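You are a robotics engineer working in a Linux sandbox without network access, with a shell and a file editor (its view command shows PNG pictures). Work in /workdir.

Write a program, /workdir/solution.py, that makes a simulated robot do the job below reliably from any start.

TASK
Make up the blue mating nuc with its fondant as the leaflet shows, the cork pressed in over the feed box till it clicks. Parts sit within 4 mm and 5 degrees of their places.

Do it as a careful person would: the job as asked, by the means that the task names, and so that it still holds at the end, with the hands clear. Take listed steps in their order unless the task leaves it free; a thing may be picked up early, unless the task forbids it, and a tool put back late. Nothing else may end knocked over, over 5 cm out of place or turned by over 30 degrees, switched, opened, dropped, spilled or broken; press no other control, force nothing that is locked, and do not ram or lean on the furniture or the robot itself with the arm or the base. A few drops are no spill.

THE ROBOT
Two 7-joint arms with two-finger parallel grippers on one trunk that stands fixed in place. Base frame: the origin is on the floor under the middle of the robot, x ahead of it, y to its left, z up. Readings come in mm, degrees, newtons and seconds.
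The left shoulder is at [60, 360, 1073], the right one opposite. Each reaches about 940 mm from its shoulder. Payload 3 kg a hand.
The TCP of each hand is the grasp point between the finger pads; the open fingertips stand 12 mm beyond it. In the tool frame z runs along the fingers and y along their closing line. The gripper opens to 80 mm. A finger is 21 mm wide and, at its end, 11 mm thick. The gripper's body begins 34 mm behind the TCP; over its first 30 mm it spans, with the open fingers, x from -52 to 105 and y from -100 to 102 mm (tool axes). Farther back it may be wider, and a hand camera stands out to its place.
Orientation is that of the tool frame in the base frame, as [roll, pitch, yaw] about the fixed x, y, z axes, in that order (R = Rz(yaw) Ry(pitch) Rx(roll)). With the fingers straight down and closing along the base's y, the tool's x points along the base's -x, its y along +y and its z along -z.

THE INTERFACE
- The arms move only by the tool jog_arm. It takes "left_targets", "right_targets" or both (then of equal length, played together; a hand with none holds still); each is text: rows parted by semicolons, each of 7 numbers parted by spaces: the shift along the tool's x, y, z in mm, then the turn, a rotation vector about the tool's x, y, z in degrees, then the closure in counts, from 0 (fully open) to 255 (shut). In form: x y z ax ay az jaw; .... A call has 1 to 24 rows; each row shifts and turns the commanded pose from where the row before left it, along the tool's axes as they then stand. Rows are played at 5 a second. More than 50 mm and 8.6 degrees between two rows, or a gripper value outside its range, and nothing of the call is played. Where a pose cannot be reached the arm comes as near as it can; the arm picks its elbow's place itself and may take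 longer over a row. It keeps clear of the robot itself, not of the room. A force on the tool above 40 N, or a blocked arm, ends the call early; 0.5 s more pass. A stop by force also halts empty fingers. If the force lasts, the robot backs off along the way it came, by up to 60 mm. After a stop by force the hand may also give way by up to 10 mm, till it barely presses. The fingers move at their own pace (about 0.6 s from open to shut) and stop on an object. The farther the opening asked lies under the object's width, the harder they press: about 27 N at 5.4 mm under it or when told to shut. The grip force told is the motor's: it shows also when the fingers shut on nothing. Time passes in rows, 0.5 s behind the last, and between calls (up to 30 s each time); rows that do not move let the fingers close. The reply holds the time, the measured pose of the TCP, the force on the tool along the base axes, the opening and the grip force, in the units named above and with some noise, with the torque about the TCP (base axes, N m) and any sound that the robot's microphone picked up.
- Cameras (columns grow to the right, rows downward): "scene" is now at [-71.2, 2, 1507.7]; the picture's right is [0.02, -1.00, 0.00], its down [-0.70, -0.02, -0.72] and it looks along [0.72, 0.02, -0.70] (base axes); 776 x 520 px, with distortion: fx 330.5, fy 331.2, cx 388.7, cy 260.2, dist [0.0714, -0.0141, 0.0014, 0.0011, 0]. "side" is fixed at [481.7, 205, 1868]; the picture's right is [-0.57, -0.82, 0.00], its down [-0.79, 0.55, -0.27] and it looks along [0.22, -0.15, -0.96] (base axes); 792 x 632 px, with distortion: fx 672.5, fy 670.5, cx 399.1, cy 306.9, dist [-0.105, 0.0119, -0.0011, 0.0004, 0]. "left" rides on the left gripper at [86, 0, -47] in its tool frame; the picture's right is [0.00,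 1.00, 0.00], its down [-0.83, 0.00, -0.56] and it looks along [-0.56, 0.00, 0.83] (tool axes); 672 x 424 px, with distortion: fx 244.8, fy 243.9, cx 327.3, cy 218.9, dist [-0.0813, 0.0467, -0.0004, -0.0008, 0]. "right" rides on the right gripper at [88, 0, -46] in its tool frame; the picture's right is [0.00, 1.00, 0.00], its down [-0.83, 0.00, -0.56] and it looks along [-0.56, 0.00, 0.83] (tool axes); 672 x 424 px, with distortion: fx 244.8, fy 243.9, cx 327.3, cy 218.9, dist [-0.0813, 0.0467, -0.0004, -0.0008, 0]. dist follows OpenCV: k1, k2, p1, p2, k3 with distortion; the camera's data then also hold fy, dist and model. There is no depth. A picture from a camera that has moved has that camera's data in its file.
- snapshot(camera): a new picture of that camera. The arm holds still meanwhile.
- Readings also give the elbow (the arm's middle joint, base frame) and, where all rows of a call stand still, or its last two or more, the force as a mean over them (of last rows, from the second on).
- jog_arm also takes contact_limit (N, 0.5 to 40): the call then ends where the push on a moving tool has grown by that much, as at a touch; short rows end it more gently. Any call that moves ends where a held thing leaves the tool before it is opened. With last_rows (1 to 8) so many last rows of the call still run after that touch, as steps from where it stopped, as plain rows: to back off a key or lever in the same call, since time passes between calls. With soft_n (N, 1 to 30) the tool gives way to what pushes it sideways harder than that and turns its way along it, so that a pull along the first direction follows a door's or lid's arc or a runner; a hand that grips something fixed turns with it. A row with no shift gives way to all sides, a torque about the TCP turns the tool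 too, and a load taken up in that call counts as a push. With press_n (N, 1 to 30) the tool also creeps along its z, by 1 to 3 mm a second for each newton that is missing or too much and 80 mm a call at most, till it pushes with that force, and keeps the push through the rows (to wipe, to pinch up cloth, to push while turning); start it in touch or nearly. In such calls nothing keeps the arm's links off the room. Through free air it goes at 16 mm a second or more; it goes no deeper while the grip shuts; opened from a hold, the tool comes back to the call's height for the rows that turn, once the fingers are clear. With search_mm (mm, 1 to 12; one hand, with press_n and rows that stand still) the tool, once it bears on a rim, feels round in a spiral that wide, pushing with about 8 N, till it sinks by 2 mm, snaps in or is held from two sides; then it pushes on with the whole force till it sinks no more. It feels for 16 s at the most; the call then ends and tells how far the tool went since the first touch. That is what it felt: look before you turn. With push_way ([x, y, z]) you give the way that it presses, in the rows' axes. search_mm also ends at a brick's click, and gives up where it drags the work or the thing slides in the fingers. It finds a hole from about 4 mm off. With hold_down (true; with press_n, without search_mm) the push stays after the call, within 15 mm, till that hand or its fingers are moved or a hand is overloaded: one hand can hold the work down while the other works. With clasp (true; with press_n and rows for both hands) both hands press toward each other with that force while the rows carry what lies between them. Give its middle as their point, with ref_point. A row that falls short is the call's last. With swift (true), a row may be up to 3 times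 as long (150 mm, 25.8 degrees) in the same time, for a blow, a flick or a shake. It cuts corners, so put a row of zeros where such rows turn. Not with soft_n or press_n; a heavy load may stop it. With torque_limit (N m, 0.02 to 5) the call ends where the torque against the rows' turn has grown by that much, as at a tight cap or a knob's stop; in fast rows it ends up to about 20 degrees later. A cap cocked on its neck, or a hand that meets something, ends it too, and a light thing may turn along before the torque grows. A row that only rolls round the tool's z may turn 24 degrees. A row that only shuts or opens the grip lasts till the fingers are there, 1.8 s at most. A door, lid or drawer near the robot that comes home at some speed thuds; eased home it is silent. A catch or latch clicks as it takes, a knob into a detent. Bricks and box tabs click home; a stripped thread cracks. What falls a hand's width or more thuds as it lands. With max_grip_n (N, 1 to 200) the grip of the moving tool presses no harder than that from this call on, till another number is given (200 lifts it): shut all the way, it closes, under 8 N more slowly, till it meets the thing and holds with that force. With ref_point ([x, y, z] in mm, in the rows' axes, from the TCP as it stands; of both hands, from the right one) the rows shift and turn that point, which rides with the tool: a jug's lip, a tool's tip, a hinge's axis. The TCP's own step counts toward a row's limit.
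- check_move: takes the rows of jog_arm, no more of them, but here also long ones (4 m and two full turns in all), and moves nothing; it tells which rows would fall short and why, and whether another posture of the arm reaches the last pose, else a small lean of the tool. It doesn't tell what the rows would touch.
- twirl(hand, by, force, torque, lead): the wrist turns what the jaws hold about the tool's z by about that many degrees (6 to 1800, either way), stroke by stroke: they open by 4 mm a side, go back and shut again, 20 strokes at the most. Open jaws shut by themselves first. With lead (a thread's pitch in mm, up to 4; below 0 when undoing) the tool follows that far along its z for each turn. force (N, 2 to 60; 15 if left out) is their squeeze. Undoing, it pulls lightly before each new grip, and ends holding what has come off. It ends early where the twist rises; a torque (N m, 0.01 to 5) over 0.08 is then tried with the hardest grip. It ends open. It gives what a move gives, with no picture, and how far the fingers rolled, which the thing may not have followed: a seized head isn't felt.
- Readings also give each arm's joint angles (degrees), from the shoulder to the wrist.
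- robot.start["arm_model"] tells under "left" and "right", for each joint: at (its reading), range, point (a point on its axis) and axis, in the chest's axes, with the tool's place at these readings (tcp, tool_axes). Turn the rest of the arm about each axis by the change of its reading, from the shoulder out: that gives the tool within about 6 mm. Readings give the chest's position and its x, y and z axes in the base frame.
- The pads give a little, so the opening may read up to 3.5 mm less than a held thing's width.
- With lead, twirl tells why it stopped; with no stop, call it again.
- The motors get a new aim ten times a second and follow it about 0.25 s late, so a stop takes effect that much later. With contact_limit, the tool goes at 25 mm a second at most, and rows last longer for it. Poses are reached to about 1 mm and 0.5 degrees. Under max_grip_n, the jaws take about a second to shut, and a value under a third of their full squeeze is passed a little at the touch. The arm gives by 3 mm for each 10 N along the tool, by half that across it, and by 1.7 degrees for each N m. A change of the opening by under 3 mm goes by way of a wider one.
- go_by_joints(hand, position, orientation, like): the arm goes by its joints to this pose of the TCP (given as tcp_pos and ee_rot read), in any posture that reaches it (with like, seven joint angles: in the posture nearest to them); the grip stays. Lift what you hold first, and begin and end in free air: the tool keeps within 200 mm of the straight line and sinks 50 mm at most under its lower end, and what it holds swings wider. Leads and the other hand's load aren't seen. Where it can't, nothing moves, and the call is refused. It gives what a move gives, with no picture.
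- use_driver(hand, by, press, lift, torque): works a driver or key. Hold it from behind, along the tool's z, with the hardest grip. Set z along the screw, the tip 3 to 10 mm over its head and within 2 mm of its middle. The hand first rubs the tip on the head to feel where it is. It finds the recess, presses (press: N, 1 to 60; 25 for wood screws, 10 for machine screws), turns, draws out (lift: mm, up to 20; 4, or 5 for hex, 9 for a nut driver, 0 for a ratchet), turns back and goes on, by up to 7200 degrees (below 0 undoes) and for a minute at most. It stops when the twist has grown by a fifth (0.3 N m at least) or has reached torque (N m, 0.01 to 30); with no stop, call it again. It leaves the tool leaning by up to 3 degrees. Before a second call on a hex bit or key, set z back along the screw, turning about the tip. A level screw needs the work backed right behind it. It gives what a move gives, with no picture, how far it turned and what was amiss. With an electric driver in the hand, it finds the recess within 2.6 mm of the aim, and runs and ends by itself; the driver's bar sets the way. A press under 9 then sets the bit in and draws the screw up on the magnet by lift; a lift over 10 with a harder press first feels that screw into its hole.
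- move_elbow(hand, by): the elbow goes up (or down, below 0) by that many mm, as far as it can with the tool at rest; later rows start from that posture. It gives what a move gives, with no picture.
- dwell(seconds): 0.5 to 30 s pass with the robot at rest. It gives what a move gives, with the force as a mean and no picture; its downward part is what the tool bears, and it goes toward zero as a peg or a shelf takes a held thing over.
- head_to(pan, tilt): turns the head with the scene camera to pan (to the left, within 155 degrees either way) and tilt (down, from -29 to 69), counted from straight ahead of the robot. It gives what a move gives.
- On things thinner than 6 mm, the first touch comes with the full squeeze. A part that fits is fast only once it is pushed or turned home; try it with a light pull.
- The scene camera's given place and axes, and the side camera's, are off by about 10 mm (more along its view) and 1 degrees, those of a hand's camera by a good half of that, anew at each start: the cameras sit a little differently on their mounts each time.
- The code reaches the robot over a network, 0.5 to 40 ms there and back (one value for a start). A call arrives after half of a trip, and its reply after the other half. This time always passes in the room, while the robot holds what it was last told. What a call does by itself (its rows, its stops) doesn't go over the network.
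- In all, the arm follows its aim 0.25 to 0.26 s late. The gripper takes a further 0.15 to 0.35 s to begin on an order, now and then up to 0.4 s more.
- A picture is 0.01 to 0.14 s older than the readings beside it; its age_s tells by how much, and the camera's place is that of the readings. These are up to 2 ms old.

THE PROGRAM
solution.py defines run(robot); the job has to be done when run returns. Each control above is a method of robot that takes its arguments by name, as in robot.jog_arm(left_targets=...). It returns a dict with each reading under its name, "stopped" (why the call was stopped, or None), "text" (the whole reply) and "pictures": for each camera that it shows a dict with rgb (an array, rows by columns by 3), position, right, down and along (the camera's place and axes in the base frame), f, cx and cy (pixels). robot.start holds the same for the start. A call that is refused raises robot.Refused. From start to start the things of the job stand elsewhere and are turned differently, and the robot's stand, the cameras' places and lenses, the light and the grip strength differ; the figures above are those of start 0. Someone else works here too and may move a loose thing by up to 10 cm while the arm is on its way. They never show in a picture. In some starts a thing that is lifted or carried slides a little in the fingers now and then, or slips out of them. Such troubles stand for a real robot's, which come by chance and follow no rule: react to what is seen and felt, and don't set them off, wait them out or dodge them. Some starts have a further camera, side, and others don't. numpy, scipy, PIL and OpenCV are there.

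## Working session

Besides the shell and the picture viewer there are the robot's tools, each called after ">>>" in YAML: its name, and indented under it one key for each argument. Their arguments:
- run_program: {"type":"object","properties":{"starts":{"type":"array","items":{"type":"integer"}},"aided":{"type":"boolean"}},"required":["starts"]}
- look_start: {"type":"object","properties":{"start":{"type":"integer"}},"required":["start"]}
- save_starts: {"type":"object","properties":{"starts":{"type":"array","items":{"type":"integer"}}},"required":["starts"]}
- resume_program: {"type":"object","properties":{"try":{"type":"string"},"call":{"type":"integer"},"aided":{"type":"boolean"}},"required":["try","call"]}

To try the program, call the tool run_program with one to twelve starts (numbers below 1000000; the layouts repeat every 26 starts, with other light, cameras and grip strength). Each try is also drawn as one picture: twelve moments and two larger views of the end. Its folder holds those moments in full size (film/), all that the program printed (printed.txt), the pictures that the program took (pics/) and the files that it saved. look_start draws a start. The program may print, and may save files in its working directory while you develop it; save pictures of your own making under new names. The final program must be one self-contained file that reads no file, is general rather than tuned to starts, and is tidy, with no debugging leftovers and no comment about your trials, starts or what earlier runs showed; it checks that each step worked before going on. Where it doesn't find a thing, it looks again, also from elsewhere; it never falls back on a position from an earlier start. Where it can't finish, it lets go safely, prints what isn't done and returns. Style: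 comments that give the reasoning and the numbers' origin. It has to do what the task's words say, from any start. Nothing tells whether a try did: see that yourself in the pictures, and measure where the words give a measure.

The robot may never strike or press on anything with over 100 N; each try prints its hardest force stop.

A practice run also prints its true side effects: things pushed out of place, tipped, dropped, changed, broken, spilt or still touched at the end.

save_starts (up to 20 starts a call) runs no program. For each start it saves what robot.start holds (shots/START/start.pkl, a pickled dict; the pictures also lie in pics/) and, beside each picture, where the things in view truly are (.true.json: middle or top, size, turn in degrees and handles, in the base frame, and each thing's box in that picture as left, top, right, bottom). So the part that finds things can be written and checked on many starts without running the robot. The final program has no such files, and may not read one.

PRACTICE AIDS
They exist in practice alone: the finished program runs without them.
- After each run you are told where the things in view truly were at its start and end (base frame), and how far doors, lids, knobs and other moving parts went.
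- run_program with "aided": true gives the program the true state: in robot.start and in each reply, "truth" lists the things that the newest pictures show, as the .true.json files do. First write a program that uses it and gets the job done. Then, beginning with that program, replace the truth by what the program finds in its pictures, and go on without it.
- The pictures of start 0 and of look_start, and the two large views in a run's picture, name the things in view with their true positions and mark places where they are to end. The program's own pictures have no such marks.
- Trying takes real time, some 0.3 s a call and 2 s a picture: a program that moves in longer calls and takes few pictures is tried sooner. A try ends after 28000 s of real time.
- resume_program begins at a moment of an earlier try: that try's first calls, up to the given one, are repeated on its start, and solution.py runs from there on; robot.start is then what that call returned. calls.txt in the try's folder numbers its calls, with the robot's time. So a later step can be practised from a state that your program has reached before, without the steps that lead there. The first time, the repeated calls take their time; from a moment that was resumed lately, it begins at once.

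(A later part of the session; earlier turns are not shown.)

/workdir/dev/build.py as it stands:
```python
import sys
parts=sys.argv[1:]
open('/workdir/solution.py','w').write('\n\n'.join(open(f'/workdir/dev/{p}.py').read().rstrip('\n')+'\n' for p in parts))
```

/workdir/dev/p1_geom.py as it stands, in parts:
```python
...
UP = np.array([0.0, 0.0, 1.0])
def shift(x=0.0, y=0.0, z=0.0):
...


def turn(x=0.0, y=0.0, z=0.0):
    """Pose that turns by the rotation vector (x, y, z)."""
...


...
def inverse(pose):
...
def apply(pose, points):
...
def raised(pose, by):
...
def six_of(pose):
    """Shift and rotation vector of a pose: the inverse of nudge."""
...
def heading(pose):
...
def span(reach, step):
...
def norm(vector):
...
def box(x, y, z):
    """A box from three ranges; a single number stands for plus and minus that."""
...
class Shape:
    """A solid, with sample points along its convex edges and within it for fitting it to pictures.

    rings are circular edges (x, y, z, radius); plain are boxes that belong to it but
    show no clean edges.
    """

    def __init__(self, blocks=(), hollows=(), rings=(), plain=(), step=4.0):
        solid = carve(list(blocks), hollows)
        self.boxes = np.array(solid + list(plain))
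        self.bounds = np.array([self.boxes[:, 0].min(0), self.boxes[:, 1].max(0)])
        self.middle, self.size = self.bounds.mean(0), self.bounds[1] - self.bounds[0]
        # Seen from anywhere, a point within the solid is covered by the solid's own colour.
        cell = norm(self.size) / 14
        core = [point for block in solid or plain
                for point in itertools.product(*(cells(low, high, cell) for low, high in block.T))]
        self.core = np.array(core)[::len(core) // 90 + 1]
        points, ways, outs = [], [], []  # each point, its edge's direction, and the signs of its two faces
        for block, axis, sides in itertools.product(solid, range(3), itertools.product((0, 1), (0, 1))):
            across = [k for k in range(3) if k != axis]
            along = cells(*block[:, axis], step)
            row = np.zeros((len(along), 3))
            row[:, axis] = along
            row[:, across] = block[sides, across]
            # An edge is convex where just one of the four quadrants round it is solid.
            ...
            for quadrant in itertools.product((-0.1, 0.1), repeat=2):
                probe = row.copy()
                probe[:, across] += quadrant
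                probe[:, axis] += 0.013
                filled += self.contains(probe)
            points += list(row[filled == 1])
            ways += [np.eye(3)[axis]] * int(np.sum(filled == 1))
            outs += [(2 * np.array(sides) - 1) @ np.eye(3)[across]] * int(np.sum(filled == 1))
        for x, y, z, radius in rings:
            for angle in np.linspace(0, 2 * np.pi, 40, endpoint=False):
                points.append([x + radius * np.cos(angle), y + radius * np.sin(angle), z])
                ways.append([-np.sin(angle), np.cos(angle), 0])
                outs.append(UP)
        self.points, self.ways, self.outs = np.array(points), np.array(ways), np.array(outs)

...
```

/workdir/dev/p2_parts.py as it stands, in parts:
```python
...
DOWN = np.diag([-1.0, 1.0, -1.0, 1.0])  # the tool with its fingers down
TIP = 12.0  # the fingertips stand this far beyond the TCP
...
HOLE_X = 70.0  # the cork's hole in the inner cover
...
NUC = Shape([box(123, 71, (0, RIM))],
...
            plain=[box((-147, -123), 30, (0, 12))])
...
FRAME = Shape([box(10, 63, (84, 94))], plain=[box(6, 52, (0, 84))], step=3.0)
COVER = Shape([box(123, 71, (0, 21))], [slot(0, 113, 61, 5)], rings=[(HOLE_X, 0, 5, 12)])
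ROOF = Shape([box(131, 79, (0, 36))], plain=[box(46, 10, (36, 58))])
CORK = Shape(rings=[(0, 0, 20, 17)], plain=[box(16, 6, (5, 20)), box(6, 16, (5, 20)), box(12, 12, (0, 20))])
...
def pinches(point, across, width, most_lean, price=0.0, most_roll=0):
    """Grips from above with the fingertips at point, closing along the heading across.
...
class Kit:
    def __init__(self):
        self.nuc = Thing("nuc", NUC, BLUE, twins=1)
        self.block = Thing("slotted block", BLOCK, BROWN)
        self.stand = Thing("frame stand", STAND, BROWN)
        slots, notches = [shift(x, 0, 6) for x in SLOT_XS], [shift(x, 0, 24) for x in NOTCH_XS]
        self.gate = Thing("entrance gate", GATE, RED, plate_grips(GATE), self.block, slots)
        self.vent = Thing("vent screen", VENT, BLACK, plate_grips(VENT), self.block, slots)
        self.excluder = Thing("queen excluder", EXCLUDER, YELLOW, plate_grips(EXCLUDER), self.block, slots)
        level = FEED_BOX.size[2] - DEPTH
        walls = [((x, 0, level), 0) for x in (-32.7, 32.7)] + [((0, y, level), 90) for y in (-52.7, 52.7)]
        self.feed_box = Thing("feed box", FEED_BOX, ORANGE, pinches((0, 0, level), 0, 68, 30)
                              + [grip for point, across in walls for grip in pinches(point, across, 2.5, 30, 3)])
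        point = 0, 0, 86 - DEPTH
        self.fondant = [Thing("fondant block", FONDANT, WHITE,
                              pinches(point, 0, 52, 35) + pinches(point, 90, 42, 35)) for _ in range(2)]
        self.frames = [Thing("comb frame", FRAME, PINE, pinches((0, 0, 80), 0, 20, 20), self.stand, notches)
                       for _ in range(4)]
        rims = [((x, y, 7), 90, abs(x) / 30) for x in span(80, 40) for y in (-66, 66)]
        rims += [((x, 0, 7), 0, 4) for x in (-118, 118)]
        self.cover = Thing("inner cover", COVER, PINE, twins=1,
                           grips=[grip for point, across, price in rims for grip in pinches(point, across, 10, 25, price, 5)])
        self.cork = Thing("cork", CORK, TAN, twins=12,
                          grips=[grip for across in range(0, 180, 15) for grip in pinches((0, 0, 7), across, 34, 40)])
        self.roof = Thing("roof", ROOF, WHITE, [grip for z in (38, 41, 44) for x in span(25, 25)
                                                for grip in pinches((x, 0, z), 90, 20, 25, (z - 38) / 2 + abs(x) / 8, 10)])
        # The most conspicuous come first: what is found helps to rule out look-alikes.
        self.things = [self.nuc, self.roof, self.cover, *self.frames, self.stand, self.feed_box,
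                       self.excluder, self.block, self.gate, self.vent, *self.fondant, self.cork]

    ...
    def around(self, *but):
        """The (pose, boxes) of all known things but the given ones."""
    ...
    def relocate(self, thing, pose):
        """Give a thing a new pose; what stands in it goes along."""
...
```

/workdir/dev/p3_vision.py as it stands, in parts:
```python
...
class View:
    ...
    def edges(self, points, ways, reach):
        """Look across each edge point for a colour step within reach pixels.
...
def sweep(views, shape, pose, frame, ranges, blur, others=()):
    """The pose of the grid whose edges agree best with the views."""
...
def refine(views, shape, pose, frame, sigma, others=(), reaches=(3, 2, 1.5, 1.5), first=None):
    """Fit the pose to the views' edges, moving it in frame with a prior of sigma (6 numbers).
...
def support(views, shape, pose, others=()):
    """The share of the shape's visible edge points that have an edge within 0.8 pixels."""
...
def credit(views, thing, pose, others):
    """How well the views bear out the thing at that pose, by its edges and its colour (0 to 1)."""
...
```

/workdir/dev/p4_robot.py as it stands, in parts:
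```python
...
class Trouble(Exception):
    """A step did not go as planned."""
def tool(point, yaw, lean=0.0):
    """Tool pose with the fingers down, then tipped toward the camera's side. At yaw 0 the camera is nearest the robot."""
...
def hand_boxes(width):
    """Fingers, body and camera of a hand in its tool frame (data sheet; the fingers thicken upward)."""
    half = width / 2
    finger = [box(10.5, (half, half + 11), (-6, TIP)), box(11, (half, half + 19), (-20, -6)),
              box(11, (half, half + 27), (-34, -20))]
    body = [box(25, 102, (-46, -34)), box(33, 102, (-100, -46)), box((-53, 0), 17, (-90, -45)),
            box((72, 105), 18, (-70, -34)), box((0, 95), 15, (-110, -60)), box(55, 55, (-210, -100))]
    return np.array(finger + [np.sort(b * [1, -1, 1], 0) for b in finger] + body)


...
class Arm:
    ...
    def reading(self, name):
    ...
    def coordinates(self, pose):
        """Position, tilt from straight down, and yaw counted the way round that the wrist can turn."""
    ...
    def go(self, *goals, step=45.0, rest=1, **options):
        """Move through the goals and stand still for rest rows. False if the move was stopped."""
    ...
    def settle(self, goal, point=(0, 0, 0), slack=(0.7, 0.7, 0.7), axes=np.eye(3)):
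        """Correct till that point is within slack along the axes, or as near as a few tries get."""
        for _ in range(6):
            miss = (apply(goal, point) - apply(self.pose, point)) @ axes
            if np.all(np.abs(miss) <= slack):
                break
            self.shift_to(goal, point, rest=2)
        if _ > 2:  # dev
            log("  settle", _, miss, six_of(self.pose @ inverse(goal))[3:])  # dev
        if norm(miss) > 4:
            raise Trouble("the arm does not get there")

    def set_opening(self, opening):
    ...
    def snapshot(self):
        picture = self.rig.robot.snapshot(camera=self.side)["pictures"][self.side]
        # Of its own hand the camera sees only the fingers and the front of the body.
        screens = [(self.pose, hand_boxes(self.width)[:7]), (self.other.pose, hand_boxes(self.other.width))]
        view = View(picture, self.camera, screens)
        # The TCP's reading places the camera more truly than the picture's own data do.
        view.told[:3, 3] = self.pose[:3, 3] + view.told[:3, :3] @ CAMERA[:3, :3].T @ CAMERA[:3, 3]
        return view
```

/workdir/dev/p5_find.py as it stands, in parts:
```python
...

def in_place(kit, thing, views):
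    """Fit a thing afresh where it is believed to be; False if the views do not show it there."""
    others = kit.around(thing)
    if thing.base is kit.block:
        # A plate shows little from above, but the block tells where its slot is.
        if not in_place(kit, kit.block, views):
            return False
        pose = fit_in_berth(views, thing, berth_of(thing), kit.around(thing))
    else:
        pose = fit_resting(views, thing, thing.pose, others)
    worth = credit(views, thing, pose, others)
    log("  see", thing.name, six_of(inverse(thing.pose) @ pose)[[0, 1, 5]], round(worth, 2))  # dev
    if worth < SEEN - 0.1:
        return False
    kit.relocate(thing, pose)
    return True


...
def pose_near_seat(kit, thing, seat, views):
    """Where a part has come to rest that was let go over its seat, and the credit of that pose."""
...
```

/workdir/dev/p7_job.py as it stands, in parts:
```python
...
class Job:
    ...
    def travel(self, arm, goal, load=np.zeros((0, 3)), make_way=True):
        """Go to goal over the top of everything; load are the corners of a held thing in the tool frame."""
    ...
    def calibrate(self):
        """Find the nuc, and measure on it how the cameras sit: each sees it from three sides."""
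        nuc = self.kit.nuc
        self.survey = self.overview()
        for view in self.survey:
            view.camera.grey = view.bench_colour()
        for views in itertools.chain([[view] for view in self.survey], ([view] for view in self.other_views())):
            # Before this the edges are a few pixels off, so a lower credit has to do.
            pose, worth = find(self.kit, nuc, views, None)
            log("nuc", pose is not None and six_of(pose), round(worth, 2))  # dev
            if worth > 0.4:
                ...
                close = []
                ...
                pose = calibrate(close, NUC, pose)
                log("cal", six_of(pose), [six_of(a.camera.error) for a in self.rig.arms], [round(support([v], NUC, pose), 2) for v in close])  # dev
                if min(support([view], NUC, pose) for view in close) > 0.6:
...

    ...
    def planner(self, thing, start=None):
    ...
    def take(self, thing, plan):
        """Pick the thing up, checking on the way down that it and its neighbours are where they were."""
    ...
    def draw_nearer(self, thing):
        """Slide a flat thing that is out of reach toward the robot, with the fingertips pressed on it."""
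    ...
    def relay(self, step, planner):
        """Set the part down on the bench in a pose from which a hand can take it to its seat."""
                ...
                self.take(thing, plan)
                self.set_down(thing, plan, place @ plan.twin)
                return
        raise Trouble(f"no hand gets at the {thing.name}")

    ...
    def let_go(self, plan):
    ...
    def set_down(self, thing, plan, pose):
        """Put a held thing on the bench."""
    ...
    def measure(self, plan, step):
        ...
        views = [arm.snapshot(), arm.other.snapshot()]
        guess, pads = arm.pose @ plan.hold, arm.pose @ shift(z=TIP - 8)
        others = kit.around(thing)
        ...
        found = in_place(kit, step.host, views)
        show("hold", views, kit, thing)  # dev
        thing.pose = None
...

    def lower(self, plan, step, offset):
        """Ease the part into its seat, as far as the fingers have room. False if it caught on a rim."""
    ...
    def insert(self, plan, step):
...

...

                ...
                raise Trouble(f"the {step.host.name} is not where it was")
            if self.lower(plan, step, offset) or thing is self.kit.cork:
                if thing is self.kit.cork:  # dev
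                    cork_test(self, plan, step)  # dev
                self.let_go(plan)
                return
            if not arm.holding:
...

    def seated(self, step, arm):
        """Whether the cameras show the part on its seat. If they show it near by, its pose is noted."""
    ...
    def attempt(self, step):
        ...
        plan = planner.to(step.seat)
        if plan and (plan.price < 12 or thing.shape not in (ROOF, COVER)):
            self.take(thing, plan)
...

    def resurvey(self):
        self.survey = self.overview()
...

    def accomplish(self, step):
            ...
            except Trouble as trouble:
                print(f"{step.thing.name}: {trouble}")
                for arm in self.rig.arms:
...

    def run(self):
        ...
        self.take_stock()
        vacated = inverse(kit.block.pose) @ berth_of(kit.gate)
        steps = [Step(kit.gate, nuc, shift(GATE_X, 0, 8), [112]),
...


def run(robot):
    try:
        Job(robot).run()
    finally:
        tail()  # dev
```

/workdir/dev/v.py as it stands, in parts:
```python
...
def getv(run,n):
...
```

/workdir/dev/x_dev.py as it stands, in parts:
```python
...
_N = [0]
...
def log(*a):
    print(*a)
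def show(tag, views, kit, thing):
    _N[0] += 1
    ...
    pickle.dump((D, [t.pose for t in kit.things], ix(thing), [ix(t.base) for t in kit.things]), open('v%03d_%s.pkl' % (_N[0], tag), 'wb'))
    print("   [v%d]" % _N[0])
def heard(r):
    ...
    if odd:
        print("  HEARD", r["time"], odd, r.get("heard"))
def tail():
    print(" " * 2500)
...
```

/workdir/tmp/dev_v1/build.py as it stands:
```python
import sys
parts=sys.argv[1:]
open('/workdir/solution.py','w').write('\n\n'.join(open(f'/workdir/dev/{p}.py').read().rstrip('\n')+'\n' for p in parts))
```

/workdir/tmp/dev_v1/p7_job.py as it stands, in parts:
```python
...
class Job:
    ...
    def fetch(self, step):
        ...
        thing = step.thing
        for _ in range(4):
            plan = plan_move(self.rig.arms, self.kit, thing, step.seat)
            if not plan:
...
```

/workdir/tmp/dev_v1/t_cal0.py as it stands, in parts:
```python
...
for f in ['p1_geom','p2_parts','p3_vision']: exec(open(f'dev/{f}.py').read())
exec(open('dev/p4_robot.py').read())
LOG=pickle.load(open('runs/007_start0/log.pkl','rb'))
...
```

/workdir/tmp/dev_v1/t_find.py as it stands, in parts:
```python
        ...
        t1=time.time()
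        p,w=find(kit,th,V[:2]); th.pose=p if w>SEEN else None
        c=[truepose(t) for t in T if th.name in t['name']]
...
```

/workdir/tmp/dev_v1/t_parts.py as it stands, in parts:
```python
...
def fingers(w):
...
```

```bash
cd /workdir && python3 - <<'E'
p='dev/p1_geom.py'; s=open(p).read()
s=s.replace('''    rings are circular edges (x, y, z, radius); plain are boxes that belong to it but
    show no clean edges.''','''    rings are circular edges (x, y, z, radius, 1 if their face looks up or -1 if down); plain
    are boxes that belong to it but show no clean edges.''')
s=s.replace("for x, y, z, radius in rings:","for x, y, z, radius, face in rings:").replace("                outs.append(UP)","                outs.append([round(np.cos(angle)), round(np.sin(angle)), face])")
s=s.replace('''        self.core = np.array(core)[::len(core) // 90 + 1]''','''        self.core = np.array(core)[np.argsort(np.arange(len(core)) * 0.618 % 1)[:90]]  # an even scatter''')
open(p,'w').write(s)
p='dev/p2_parts.py'; s=open(p).read()
s=s.replace("rings=[(HOLE_X, 0, 5, 12)]","rings=[(HOLE_X, 0, 5, 12, 1)]")
s=s.replace("ROOF = Shape([box(131, 79, (0, 36))], plain","ROOF = Shape([box(131, 79, (0, 36))], [box(125, 73, (-1, 30))], plain")
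a=s.index("CORK = "); b=s.index("\n",a)
s=s[:a]+'''# The cork's head is 34 across and 15 high, on a plug 24 across and 5 high.
CORK = Shape(rings=[(0, 0, 20, 17, 1), (0, 0, 5, 17, -1), (0, 0, 0, 12, -1)],
             plain=[box(17 * np.cos(angle), 17 * np.sin(angle), (5, 20)) for angle in np.radians([15, 30, 45, 60, 75])])'''+s[b:]
s=s.replace("grips=[grip for across in range(0, 180, 15) for grip in pinches((0, 0, 7), across, 34, 40)])","grips=[grip for across in range(0, 180, 15) for z in (7, 11)\n                                 for grip in pinches((0, 0, z), across, 34, 40, z - 7)])")
open(p,'w').write(s)
p='dev/p4_robot.py'; s=open(p).read()
s=s.replace('''    finger = [box(10.5, (half, half + 11), (-6, TIP)), box(11, (half, half + 19), (-20, -6)),
              box(11, (half, half + 27), (-34, -20))]''','''    finger = [box(10.5, (half, half + thick), heights)
              for thick, heights in ((12, (4, TIP)), (16, (-6, 4)), (21, (-20, -6)), (27, (-34, -20)))]''')
s=s.replace("hand_boxes(self.width)[:7]","hand_boxes(self.width)[:9]")
open(p,'w').write(s)
p='dev/p5_find.py'; s=open(p).read()
s=s.replace('''def in_place(kit, thing, views):
    """Fit a thing afresh where it is believed to be; False if the views do not show it there."""''','''def in_place(kit, thing, views, trust=0.0):
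    """Fit a thing afresh where it is believed to be; False if the views do not show it there.

    A shift of less than trust mm is put down to the views, and the thing keeps its pose.
    """''')
s=s.replace('''    kit.relocate(thing, pose)
    return True''','''    if norm((pose - thing.pose)[:3, 3]) >= trust:
        kit.relocate(thing, pose)
    return True''')
s+='''

def pose_in_hand(kit, thing, tool_pose, hold, views):
    """How a part hangs in the fingers. Between flat pads it can only slide along them and swivel."""
    shape, others = thing.shape, kit.around(thing)
    guess, pads = tool_pose @ hold, tool_pose @ shift(z=TIP - 8)
    wide = sweep(views, shape, guess, pads, {0: span(9, 3), 2: span(12, 3) + 6, 4: span(12, 2)}, 2.5, others)
    slid = sweep(views, shape, guess, guess, {2: span(9, 1.5) - 6}, 1.2, others)
    fits = []
    for first in (slid, wide):
        first = sweep(views, shape, first, pads, {0: span(2, 1), 2: span(2, 1), 3: span(2, 1), 4: span(2, 1)}, 1.2, others)
        pose = refine(views, shape, guess, pads, [6, 0.7, 6, 2, 6, 1], others, first=first)
        # Sliding down is the likelier, so the freer fit must do clearly better.
        fits.append((credit(views, thing, pose, others) + 0.05 * (not fits), pose))
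        log(" held", six_of(inverse(pads) @ pose @ inverse(guess) @ pads), round(fits[-1][0], 2))  # dev
    return max(fits, key=lambda fit: fit[0])[1]
'''
open(p,'w').write(s)
p='dev/p7_job.py'; s=open(p).read()
a=s.index("        guess, pads = arm.pose @ plan.hold"); b=s.index("        show(\"hold\"")
s=s[:a]+'''        thing.pose = pose_in_hand(kit, thing, arm.pose, plan.hold, views)
        plan.hold = inverse(arm.pose) @ thing.pose
        # Cover and roof hide the rim, which is what places the nuc best.
        found = in_place(kit, step.host, views, 4 if thing.shape in (COVER, ROOF) else 0)
'''+s[b:]
s=s.replace('''            if self.lower(plan, step, offset) or thing is self.kit.cork:
                if thing is self.kit.cork:  # dev
                    cork_test(self, plan, step)  # dev
                self.let_go(plan)
''','''            if self.lower(plan, step, offset):
                self.let_go(plan)
                if thing is self.kit.cork:  # dev
                    cork_test(self, plan, step)  # dev
''')
s=s.replace('''                self.set_down(thing, plan, place @ plan.twin)
                return
        raise Trouble(f"no hand gets at the {thing.name}")''','''                self.set_down(thing, plan, place @ plan.twin)
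                return True
        return False''')
a=s.index("        if plan and (plan.price < 12"); b=s.index("    def resurvey")
s=s[:a]+'''        if not plan or plan.price > 20:
            if thing.shape in (ROOF, COVER) and planner.prices.min() > 8:
                self.draw_nearer(thing)
                self.resurvey()
                return False
            if self.relay(step, planner):
                self.resurvey()
                return False
        if not plan:
            raise Trouble(f"no hand gets at the {thing.name}")
        self.take(thing, plan)
        self.insert(plan, step)
        return self.seated(step, plan.arm)

'''+s[b:]
s=s.replace('''                print(f"{step.thing.name}: {trouble}")''','''                log("TROUBLE", step.thing.name, trouble)  # dev''')
s=s.replace('''    try:
        Job(robot).run()
    finally:
        tail()  # dev''','''    guarded(Job(robot).run)  # dev''')
s=s.replace('''        vacated = inverse''','''        probe(self)  # dev
        vacated = inverse''')
s=s.replace("[round(support([v], NUC, pose), 2) for v in close]","min(support([v], NUC, pose) for v in close)")
s=s.replace("for _ in range(6):\n            try:","for _ in range(4):\n            try:")
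open(p,'w').write(s)
p='dev/x_dev.py'; s=open(p).read()
s=s.replace("    print(*a)\n","    with open('log.txt', 'a') as f: print(*a, file=f)\n").replace('    print("   [v%d]" % _N[0])','    log("   [v%d]" % _N[0])').replace('print("  HEARD"','log("  HEARD"')
s=s[:s.index("def tail")]+'''def guarded(f):
    import traceback
    try:
        f()
    except Exception as e:
        log(traceback.format_exc()[-700:]); print("CRASH", repr(e))
def cork_test(job, plan, step):
    arm = plan.arm
    top = apply(step.seat, [0, 0, 20])
    touch = tool(top, arm.coordinates(arm.aim)[5]) @ shift(z=-TIP)
    arm.set_opening(0)
    arm.go(raised(touch, 10)); arm.settle(raised(touch, 10))
    arm.go(raised(arm.aim, -14), step=1.5, contact_limit=3)
    for _ in range(16):
        log("  press", round(arm.pose[2, 3] - touch[2, 3], 1), arm.reading("ft_force"))
        if abs(arm.reading("ft_force")[2]) > 33 or not arm.go(raised(arm.aim, -1.5), rest=2):
            break
    arm.go(raised(arm.aim, 60), rest=2)
    arm.set_opening(40)
def probe(job):
    N = job.kit.nuc.pose
    if not 90 < N[1, 3] < 100: return
    arm = job.rig.right
    c = N @ shift(-123, 71, 120) if 0 else N @ shift(123, -71, 120)
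    log("corner", c[:3, 3])
    arm.opening = 20
    # the nuc fills x > corner, y > corner; the hand stands in front of it
    for yaw, pts in ((180, ((38, 90), (44, 90), (44, 60), (52, 60), (52, 30), (66, 30), (88, -10), (20, 90))), (0, ((38, 90), (38, 60), (44, 30), (57, -10), (63, -10), (45, -10)))):
        for x, y in pts:
            p = tool(c[:3, 3] - apply(turn(z=heading(N) + 90), [x, y, 0]), yaw + heading(N) + 90)
            if (x, y) == (38, 90): job.travel(arm, raised(p, 10))
            arm.go(raised(p, -22), rest=2); arm.settle(raised(p, -22))
            ok = arm.go(raised(arm.aim, -55), step=5, contact_limit=3)
            log("PROBE", yaw, (x, y), "free" if ok else "hit", apply(inverse(arm.pose), c[:3, 3]))
            arm.go(raised(p, -15))
    job.resurvey()
'''
open(p,'w').write(s)
E
dev/b.sh; export OMP_NUM_THREADS=1; cat > tmp/z.py <<'E'
import sys
sys.argv=sys.argv[:1]
exec(open('dev/v.py').read().split("if __name__")[0])
log=print
for run,n in (('012_start32',8),('012_start48',11),('012_start50',13)):
    fs=sorted(glob.glob(f'runs/{run}/v*hold.pkl')); n=int(fs[1].split('/v')[1][:3])
    V,kit,th=getv(run,n); P=V[0].screens[0][0]; lean={'012_start32':0,'012_start48':-10,'012_start50':-15}[run]
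    hold=inverse(shift(0,0,7)@DOWN@turn(y=lean)@shift(z=-TIP))
    pose_in_hand(kit,th,P,hold,V)
    V,kit,th=getv(run,n+1); seat=kit.cover.pose@shift(70,0,0); p,w=pose_near_seat(kit,th,seat,V); print(six_of(inverse(seat)@p),w)
fs=sorted(glob.glob(f'runs/012_start50/v*done.pkl'))
for f in fs[2:5]:
    V,kit,th=getv('012_start50',int(f.split('/v')[1][:3])); seat=kit.nuc.pose@shift(z=111); p,w=pose_near_seat(kit,th,seat,V); print(six_of(inverse(seat)@p),w)
E
python3 tmp/z.py; sed -i "s/^CAL=/log=lambda *a:0\nCAL=/; s/find(kit,th,V\[:2\])/find(kit,th,V[:2],None)/" dev/t_find.py; (python3 dev/t_find.py 1 2 3 8 > tmp/o1 & python3 dev/t_find.py 9 10 18 22 > tmp/o2; wait); cat tmp/o1 tmp/o2
```

```text
 held [-1.54  0.09 -0.89 -1.17  2.52  0.01] 0.49
 held [-2.15  0.15  0.16 -2.11 -0.5  -0.  ] 0.51
  fits [45 46 41 34  5]
[ 4.35 -2.07  0.07  0.04 -0.02  0.  ] 0.45528455284552843
 held [-1.55  0.3   0.08 -1.36 -0.41  0.04] 0.66
 held [-1.79  0.31  0.35 -0.47 -4.36  0.  ] 0.52
  fits [44 39 34 28  3]
[ 4.72 -2.67  0.17 -0.02  0.    0.  ] 0.4426229508196721
 held [-3.98  0.36  1.99 -0.4   0.13 -0.  ] 0.63
 held [-5.8   0.25  3.78  0.09  2.64 -0.03] 0.55
  fits [65 40 32 22  5]
[ 0.05 -0.49  0.17 -0.17  0.14 -0.  ] 0.6585365853658537
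  fits [95 47 34 20 18]
[-0.18 -1.12 -0.31  0.06  0.01  0.43] 0.9561855670103093
  fits [95 49 33 15 22]
[ 0.33 -0.27 -0.26  0.09  0.08 -0.  ] 0.9510309278350515
  fits [97 53 38 17 25]
[ 1.37  0.57 -0.31 -0.03  0.   -0.03] 0.979381443298969
1 12s roo 0.89 | inn 0.98 | com 1.00 | com 0.99 | com 0.76 | com 0.68 | fra 0.76 | fee 0.83 | que 0.88 | slo 0.71 ? | ent 0.88 | ven 0.86 | fon 0.93 | fon 0.91 | cor 0.74
2 18s roo 0.90 | inn 0.98 | com 1.00 | com 0.99 | com 0.85 | com 0.68 | fra 0.75 | fee 0.97 | que 0.81 3s | slo 0.81 ? | ent 0.92 | ven 0.90 | fon 0.98 | fon 0.94 | cor 0.92
3 14s roo 0.81 | inn 0.79 | com 1.00 | com 0.97 | com 0.92 | com 0.70 | fra 0.69 | fee 0.65 | que 0.77 | slo 0.68 | ent 0.77 | ven 0.70 BAD [-3.7 -0.5  0.1 -0.   2.4 -0.5] | fon 0.94 | fon 0.89 | cor 0.85
8 17s roo 0.84 | inn 0.95 | com 0.92 | com 0.90 | com 0.86 | com 0.71 | fra 0.73 | fee 0.99 | que 0.68 3s | slo 0.76 ? | ent 0.79 | ven 0.78 | fon 0.99 | fon 0.86 | cor 0.87
9 13s roo 0.82 | inn 0.92 | com 1.00 | com 0.97 | com 0.76 | com 0.69 | fra 0.78 | fee 0.95 | que 0.84 BAD [-3.7 -0.6  0.1 -0.   1.4 -0.1] | slo 0.74 | ent 0.92 | ven 0.88 | fon 0.86 | fon 0.86 | cor 0.89
10 15s roo 0.81 | inn 0.93 | com 0.99 | com 0.84 | com 0.77 | com 0.72 | fra 0.75 | fee 0.97 | que 0.80 3s | slo 0.77 | ent 0.87 | ven 0.79 | fon 0.93 | fon 0.92 | cor 1.00
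18 16s roo 0.71 | inn 0.81 | com 1.00 | com 0.99 | com 0.87 | com 0.73 | fra 0.70 ? | fee 0.75 | que 0.78 | slo 0.83 ? | ent 0.83 | ven 0.80 | fon 0.84 | fon 0.67 | cor 0.90
22 15s roo 0.89 | inn 0.80 | com 0.97 | com 0.97 | com 0.88 | com 0.70 | fra 0.80 | fee 0.88 | que 0.79 BAD [ 5.2  1.  -0.1  0.  -3.2  0.3] | slo 0.76 | ent 0.89 | ven 0.81 | fon 0.88 | fon 0.78 | cor 0.83 BAD [0.5 2.6 0.  0.  0.  9. ]
```

```bash
cd /workdir; ls; ls dev; wc -l dev/*.py solution.py; cat dev/b.sh
```

```text
dev
pics
runs
shots
solution.py
start0
tmp
b.sh
base0.py
build.py
p1_geom.py
p2_parts.py
p3_vision.py
p4_robot.py
p5_find.py
p6_plan.py
p7_job.py
t2.py
t_cal.py
t_cal0.py
t_find.py
t_load.py
t_parts.py
t_plan.py
util.py
v.py
x_dev.py
x_motion.py
x_survey.py
    43 dev/base0.py
     3 dev/build.py
   183 dev/p1_geom.py
   161 dev/p2_parts.py
   337 dev/p3_vision.py
   162 dev/p4_robot.py
   123 dev/p5_find.py
    97 dev/p6_plan.py
   351 dev/p7_job.py
    18 dev/t2.py
    25 dev/t_cal.py
    12 dev/t_cal0.py
    20 dev/t_find.py
    12 dev/t_load.py
    22 dev/t_parts.py
    26 dev/t_plan.py
    27 dev/util.py
    25 dev/v.py
    54 dev/x_dev.py
    42 dev/x_motion.py
    18 dev/x_survey.py
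  1480 solution.py
  3241 total
#!/bin/bash
cd /workdir; python3 dev/build.py p1_geom p2_parts p3_vision p4_robot p5_find p6_plan ${1:-p7_job} x_dev && python3 -c "import solution; solution.Kit()"
```

```bash
cd /workdir; cat dev/p1_geom.py dev/p2_parts.py
```

```text
import itertools

import cv2
import numpy as np
from scipy.spatial.transform import Rotation

# ---------------------------------------------------------------------------
# Poses (4 x 4 matrices; mm and degrees throughout)
# ---------------------------------------------------------------------------
UP = np.array([0.0, 0.0, 1.0])


def shift(x=0.0, y=0.0, z=0.0):
    pose = np.eye(4)
    pose[:3, 3] = x, y, z
    return pose


def turn(x=0.0, y=0.0, z=0.0):
    """Pose that turns by the rotation vector (x, y, z)."""
    pose = np.eye(4)
    pose[:3, :3] = cv2.Rodrigues(np.radians([x, y, z], dtype=float))[0]
    return pose


def nudge(six):
    return shift(*six[:3]) @ turn(*six[3:])


def inverse(pose):
    back = np.eye(4)
    back[:3, :3] = pose[:3, :3].T
    back[:3, 3] = -pose[:3, :3].T @ pose[:3, 3]
    return back


def apply(pose, points):
    return np.asarray(points, float) @ pose[:3, :3].T + pose[:3, 3]


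def raised(pose, by):
    return shift(z=by) @ pose


def six_of(pose):
    """Shift and rotation vector of a pose: the inverse of nudge."""
    return np.r_[pose[:3, 3], Rotation.from_matrix(pose[:3, :3]).as_rotvec(degrees=True)]


def heading(pose):
    return np.degrees(np.arctan2(pose[1, 0], pose[0, 0]))


def upright(pose):
    return shift(*pose[:3, 3]) @ turn(z=heading(pose))


def wrap(angle):
    return (angle + 180.0) % 360.0 - 180.0


def span(reach, step):
    return np.arange(-reach, reach + step / 2, step)


def norm(vector):
    return float(np.linalg.norm(vector))


# ---------------------------------------------------------------------------
# Solids made of boxes
# ---------------------------------------------------------------------------
def box(x, y, z):
    """A box from three ranges; a single number stands for plus and minus that."""
    return np.array([(-r, r) if np.isscalar(r) else r for r in (x, y, z)], float).T


def corners(boxes):
    return np.array([corner for block in boxes for corner in itertools.product(*block.T)])


def carve(blocks, hollows):
    """The boxes that are left when the hollows are cut out of the blocks."""
    for hollow in hollows:
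        left = []
        for block in blocks:
            if np.any(block[0] >= hollow[1]) or np.any(block[1] <= hollow[0]):
                left.append(block)
                continue
            rest = block.copy()
            for axis, side in itertools.product((1, 0, 2), (0, 1)):
                if (rest[side, axis] - hollow[side, axis]) * (2 * side - 1) > 1e-6:
                    piece = rest.copy()
                    piece[1 - side, axis] = rest[side, axis] = hollow[side, axis]
                    left.append(piece)
        blocks = left
    return blocks


def cells(low, high, step):
    """The middles of the equal cells, about step long, between low and high."""
    count = max(1, round((high - low) / step))
    return low + (np.arange(count) + 0.5) * (high - low) / count


class Shape:
    """A solid, with sample points along its convex edges and within it for fitting it to pictures.

    rings are circular edges (x, y, z, radius, 1 if their face looks up or -1 if down); plain
    are boxes that belong to it but show no clean edges.
    """

    def __init__(self, blocks=(), hollows=(), rings=(), plain=(), step=4.0):
        solid = carve(list(blocks), hollows)
        self.boxes = np.array(solid + list(plain))
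        self.bounds = np.array([self.boxes[:, 0].min(0), self.boxes[:, 1].max(0)])
        self.middle, self.size = self.bounds.mean(0), self.bounds[1] - self.bounds[0]
        # Seen from anywhere, a point within the solid is covered by the solid's own colour.
        cell = norm(self.size) / 14
        core = [point for block in solid or plain
                for point in itertools.product(*(cells(low, high, cell) for low, high in block.T))]
        self.core = np.array(core)[np.argsort(np.arange(len(core)) * 0.618 % 1)[:90]]  # an even scatter
        points, ways, outs = [], [], []  # each point, its edge's direction, and the signs of its two faces
        for block, axis, sides in itertools.product(solid, range(3), itertools.product((0, 1), (0, 1))):
            across = [k for k in range(3) if k != axis]
            along = cells(*block[:, axis], step)
            row = np.zeros((len(along), 3))
            row[:, axis] = along
            row[:, across] = block[sides, across]
            # An edge is convex where just one of the four quadrants round it is solid.
            filled = np.zeros(len(row))
            for quadrant in itertools.product((-0.1, 0.1), repeat=2):
                probe = row.copy()
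                probe[:, across] += quadrant
                probe[:, axis] += 0.013
                filled += self.contains(probe)
            points += list(row[filled == 1])
            ways += [np.eye(3)[axis]] * int(np.sum(filled == 1))
            outs += [(2 * np.array(sides) - 1) @ np.eye(3)[across]] * int(np.sum(filled == 1))
        for x, y, z, radius, face in rings:
            for angle in np.linspace(0, 2 * np.pi, 40, endpoint=False):
                points.append([x + radius * np.cos(angle), y + radius * np.sin(angle), z])
                ways.append([-np.sin(angle), np.cos(angle), 0])
                outs.append([round(np.cos(angle)), round(np.sin(angle)), face])
        self.points, self.ways, self.outs = np.array(points), np.array(ways), np.array(outs)

    def contains(self, points):
        inside = (points[:, None] > self.boxes[:, 0]) & (points[:, None] < self.boxes[:, 1])
        return inside.all(2).any(1)


def hidden(eye, points, pose, boxes, grow=0.0):
    """Which of the points the boxes (at that pose) hide from the eye."""
    back = inverse(pose)
    start = apply(back, eye)
    way = (apply(back, points) - start).T
    pace = 1 / np.where(np.abs(way) < 1e-9, 1e-9, way)[:, :, None]

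    def hits(low, high, rays):
        one, two = (low - grow - start).T[:, None] * pace[:, rays], (high + grow - start).T[:, None] * pace[:, rays]
        enter, leave = np.minimum(one, two).max(0), np.maximum(one, two).min(0)
        return ((enter < leave) & (enter < 1) & (leave > 0)).any(1)

    # Most rays miss even the box round them all.
    hit = hits(boxes[:, 0].min(0)[None], boxes[:, 1].max(0)[None], slice(None))
    if hit.any():
        hit[hit] = hits(boxes[:, 0], boxes[:, 1], hit)
    return hit


def gap(pose_a, boxes_a, pose_b, boxes_b):
    """Least distance between two sets of boxes along a separating axis; below 0 if they overlap."""
    between = inverse(pose_a) @ pose_b
    spin = between[:3, :3]
    axes = np.vstack([np.eye(3), spin.T, np.cross(np.eye(3)[:, None], spin.T[None]).reshape(9, 3)])
    length = np.linalg.norm(axes, axis=1)
    axes = axes[length > 0.05] / length[length > 0.05, None]
    apart = (apply(between, boxes_b.mean(1))[None] - boxes_a.mean(1)[:, None]) @ axes.T
    reach_a = (boxes_a[:, 1] - boxes_a[:, 0]) / 2 @ np.abs(axes).T
    reach_b = (boxes_b[:, 1] - boxes_b[:, 0]) / 2 @ np.abs(axes @ spin).T
    return float((np.abs(apart) - reach_a[:, None] - reach_b[None]).max(2).min())


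# ---------------------------------------------------------------------------
# The kit. Sizes are measured on the parts; each has its origin under its middle.
# ---------------------------------------------------------------------------
TABLE = 740.0  # height of the bench
FLOOR, RIM = 12.0, 120.0  # heights of the nuc's floor and walls
DOWN = np.diag([-1.0, 1.0, -1.0, 1.0])  # the tool with its fingers down
TIP = 12.0  # the fingertips stand this far beyond the TCP
DEPTH = 20.0  # the fingers take this much of a part: the whole length of their pads

# Places along the nuc, whose x runs from the landing board to the vent.
GATE_X, EXCLUDER_X, FEED_X, VENT_X = -114.0, 32.2, 69.7, 114.0
FRAME_XS = -87.0, -54.0, -21.0, 12.0
HOLE_X = 70.0  # the cork's hole in the inner cover
SLOT_XS = -55.0, 0.0, 55.0  # the slots of the block that holds the three plates
NOTCH_XS = -67.5, -22.5, 22.5, 67.5  # the notches of the stand that holds the frames


def slot(x, half_width, half_length, floor):
    return box((x - half_width, x + half_width), half_length, (floor, 200))


NUC = Shape([box(123, 71, (0, RIM))],
            [slot(0, 105, 55, FLOOR), slot(GATE_X, 2.2, 29.2, 8), slot(VENT_X, 2.2, 39.2, 50),
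             slot(EXCLUDER_X, 2.2, 60, FLOOR), slot(GATE_X, 10, 15, 104), slot(VENT_X, 10, 15, 104),
             *(slot(x, 11.2, 64.3, 109) for x in FRAME_XS)],
            plain=[box((-147, -123), 30, (0, 12))])
BLOCK = Shape([box(85, 45, (0, 26))], [slot(x, 2.2, 46, 6) for x in SLOT_XS])
STAND = Shape([box(90, 66, (0, 112))],
              [slot(0, 91, 54, 20), slot(0, 78, 54, -1), *(slot(x, 11, 67, 108) for x in NOTCH_XS)])
GATE = Shape([box(1.5, 28, (0, 110))], step=2.0)
VENT = Shape([box(1.5, 38, (0, 68))], step=2.0)
EXCLUDER = Shape([box(1.5, 59, (0, 106))], step=3.0)
FEED_BOX = Shape([box(34, 54, (0, 100))], [slot(0, 31.5, 51.5, 4)])
FONDANT = Shape([box(25.2, 20.2, (0.3, 85.2))], step=3.0)  # 52 x 42 x 86; its rounded edges show 0.8 further in
FRAME = Shape([box(10, 63, (84, 94))], plain=[box(6, 52, (0, 84))], step=3.0)
COVER = Shape([box(123, 71, (0, 21))], [slot(0, 113, 61, 5)], rings=[(HOLE_X, 0, 5, 12, 1)])
ROOF = Shape([box(131, 79, (0, 36))], [box(125, 73, (-1, 30))], plain=[box(46, 10, (36, 58))])
# The cork's head is 34 across and 15 high, on a plug 24 across and 5 high.
CORK = Shape(rings=[(0, 0, 20, 17, 1), (0, 0, 5, 17, -1), (0, 0, 0, 12, -1)],
             plain=[box(17 * np.cos(angle), 17 * np.sin(angle), (5, 20)) for angle in np.radians([15, 30, 45, 60, 75])])

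# Colours as ranges of hue, saturation and brightness, all taken against the grey bench.
BLUE = (188, 218), (0.28, 1), (0.25, 9)
RED = (-10, 14), (0.45, 1), (0.3, 9)
YELLOW = (37, 52), (0.52, 1), (0.4, 9)
ORANGE = (13, 32), (0.6, 1), (0.4, 9)
PINE = (28, 42), (0.27, 0.62), (0.7, 9)
TAN = (21, 32), (0.4, 0.66), (0.5, 9)
BROWN = (14, 35), (0.26, 0.72), (0.2, 1.3)
WHITE = (10, 70), (0.035, 0.3), (0.9, 9)
BLACK = (-180, 180), (0, 0.6), (0, 0.6)
GREY = (-180, 180), (0, 0.12), (0.45, 1.4)


class Grip:
    """A way to pinch a part, with a price for its drawbacks.

    take is the tool's pose in the part's frame as the fingers close, hold its pose once the part hangs from them.
    """

    def __init__(self, take, hold, width, price):
        self.take, self.hold, self.width, self.price = take, hold, width, price


def pinches(point, across, width, most_lean, price=0.0, most_roll=0):
    """Grips from above with the fingertips at point, closing along the heading across.

    The hand may lean about its closing line, which keeps the pads flat on the part. For more
    reach it may also roll the other way; then the part swings in line with the pads as it is lifted.
    """
    grips = []
    for half, lean, roll in itertools.product((90, -90), span(most_lean, 5), span(most_roll, 5)):
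        tips = shift(*point) @ turn(z=across + half) @ DOWN
        rest = turn(y=lean) @ shift(z=-TIP)
        grips.append(Grip(tips @ turn(x=roll) @ rest, tips @ rest, width, price + abs(lean) / 10 + abs(roll) / 3))
    return grips


def plate_grips(shape):
    """Pinches on a plate's top edge; toward an end they are easier to reach but less balanced."""
    end = shape.size[1] / 2 - 13
    return [grip for y in np.linspace(-end, end, 5)
            for grip in pinches((0, y, shape.size[2] - DEPTH), 0, 3, 50, abs(y) / 10)]


class Thing:
    """A thing on the bench. Its pose is None while it is not known; base is the thing that it stands in.

    Some are laid out in a holder, at one of its berths. twins are the turns that leave it the same.
    """

    def __init__(self, name, shape, colour, grips=(), holder=None, berths=(), twins=2):
        self.name, self.shape, self.colour, self.grips = name, shape, colour, grips
        self.holder, self.berths = holder, berths
        self.twins = np.array([turn(z=360 * k / twins) for k in range(twins)])
        self.pose = self.base = None

    @property
    def placed(self):
        return self.base not in (None, self.holder)

    def rides_on(self, other):
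        return self.base is not None and (self.base is other or self.base.rides_on(other))

    def nearest_twin(self, pose, like):
        return max(pose @ self.twins, key=lambda twin: np.trace(twin[:3, :3].T @ like[:3, :3]))


class Kit:
    def __init__(self):
        self.nuc = Thing("nuc", NUC, BLUE, twins=1)
        self.block = Thing("slotted block", BLOCK, BROWN)
        self.stand = Thing("frame stand", STAND, BROWN)
        slots, notches = [shift(x, 0, 6) for x in SLOT_XS], [shift(x, 0, 24) for x in NOTCH_XS]
        self.gate = Thing("entrance gate", GATE, RED, plate_grips(GATE), self.block, slots)
        self.vent = Thing("vent screen", VENT, BLACK, plate_grips(VENT), self.block, slots)
        self.excluder = Thing("queen excluder", EXCLUDER, YELLOW, plate_grips(EXCLUDER), self.block, slots)
        level = FEED_BOX.size[2] - DEPTH
        walls = [((x, 0, level), 0) for x in (-32.7, 32.7)] + [((0, y, level), 90) for y in (-52.7, 52.7)]
        self.feed_box = Thing("feed box", FEED_BOX, ORANGE, pinches((0, 0, level), 0, 68, 30)
                              + [grip for point, across in walls for grip in pinches(point, across, 2.5, 30, 3)])
        point = 0, 0, 86 - DEPTH
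        self.fondant = [Thing("fondant block", FONDANT, WHITE,
                              pinches(point, 0, 52, 35) + pinches(point, 90, 42, 35)) for _ in range(2)]
        self.frames = [Thing("comb frame", FRAME, PINE, pinches((0, 0, 80), 0, 20, 20), self.stand, notches)
                       for _ in range(4)]
        rims = [((x, y, 7), 90, abs(x) / 30) for x in span(80, 40) for y in (-66, 66)]
        rims += [((x, 0, 7), 0, 4) for x in (-118, 118)]
        self.cover = Thing("inner cover", COVER, PINE, twins=1,
                           grips=[grip for point, across, price in rims for grip in pinches(point, across, 10, 25, price, 5)])
        self.cork = Thing("cork", CORK, TAN, twins=12,
                          grips=[grip for across in range(0, 180, 15) for z in (7, 11)
                                 for grip in pinches((0, 0, z), across, 34, 40, z - 7)])
        self.roof = Thing("roof", ROOF, WHITE, [grip for z in (38, 41, 44) for x in span(25, 25)
                                                for grip in pinches((x, 0, z), 90, 20, 25, (z - 38) / 2 + abs(x) / 8, 10)])
        # The most conspicuous come first: what is found helps to rule out look-alikes.
        self.things = [self.nuc, self.roof, self.cover, *self.frames, self.stand, self.feed_box,
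                       self.excluder, self.block, self.gate, self.vent, *self.fondant, self.cork]

    @property
    def known(self):
        return [thing for thing in self.things if thing.pose is not None]

    def around(self, *but):
        """The (pose, boxes) of all known things but the given ones."""
        return [(thing.pose, thing.shape.boxes) for thing in self.known if thing not in but]

    def relocate(self, thing, pose):
        """Give a thing a new pose; what stands in it goes along."""
        if thing.pose is not None:
            pose = thing.nearest_twin(pose, thing.pose)
            for rider in self.known:
                if rider.rides_on(thing):
                    rider.pose = pose @ inverse(thing.pose) @ rider.pose
        thing.pose = pose

    @property
    def cruise(self):
        """A height that clears everything, even with a load that has slid in the fingers."""
        tops = [apply(thing.pose, corners([thing.shape.bounds]))[:, 2].max() for thing in self.known]
        return max([TABLE + RIM, *tops]) + 35
```

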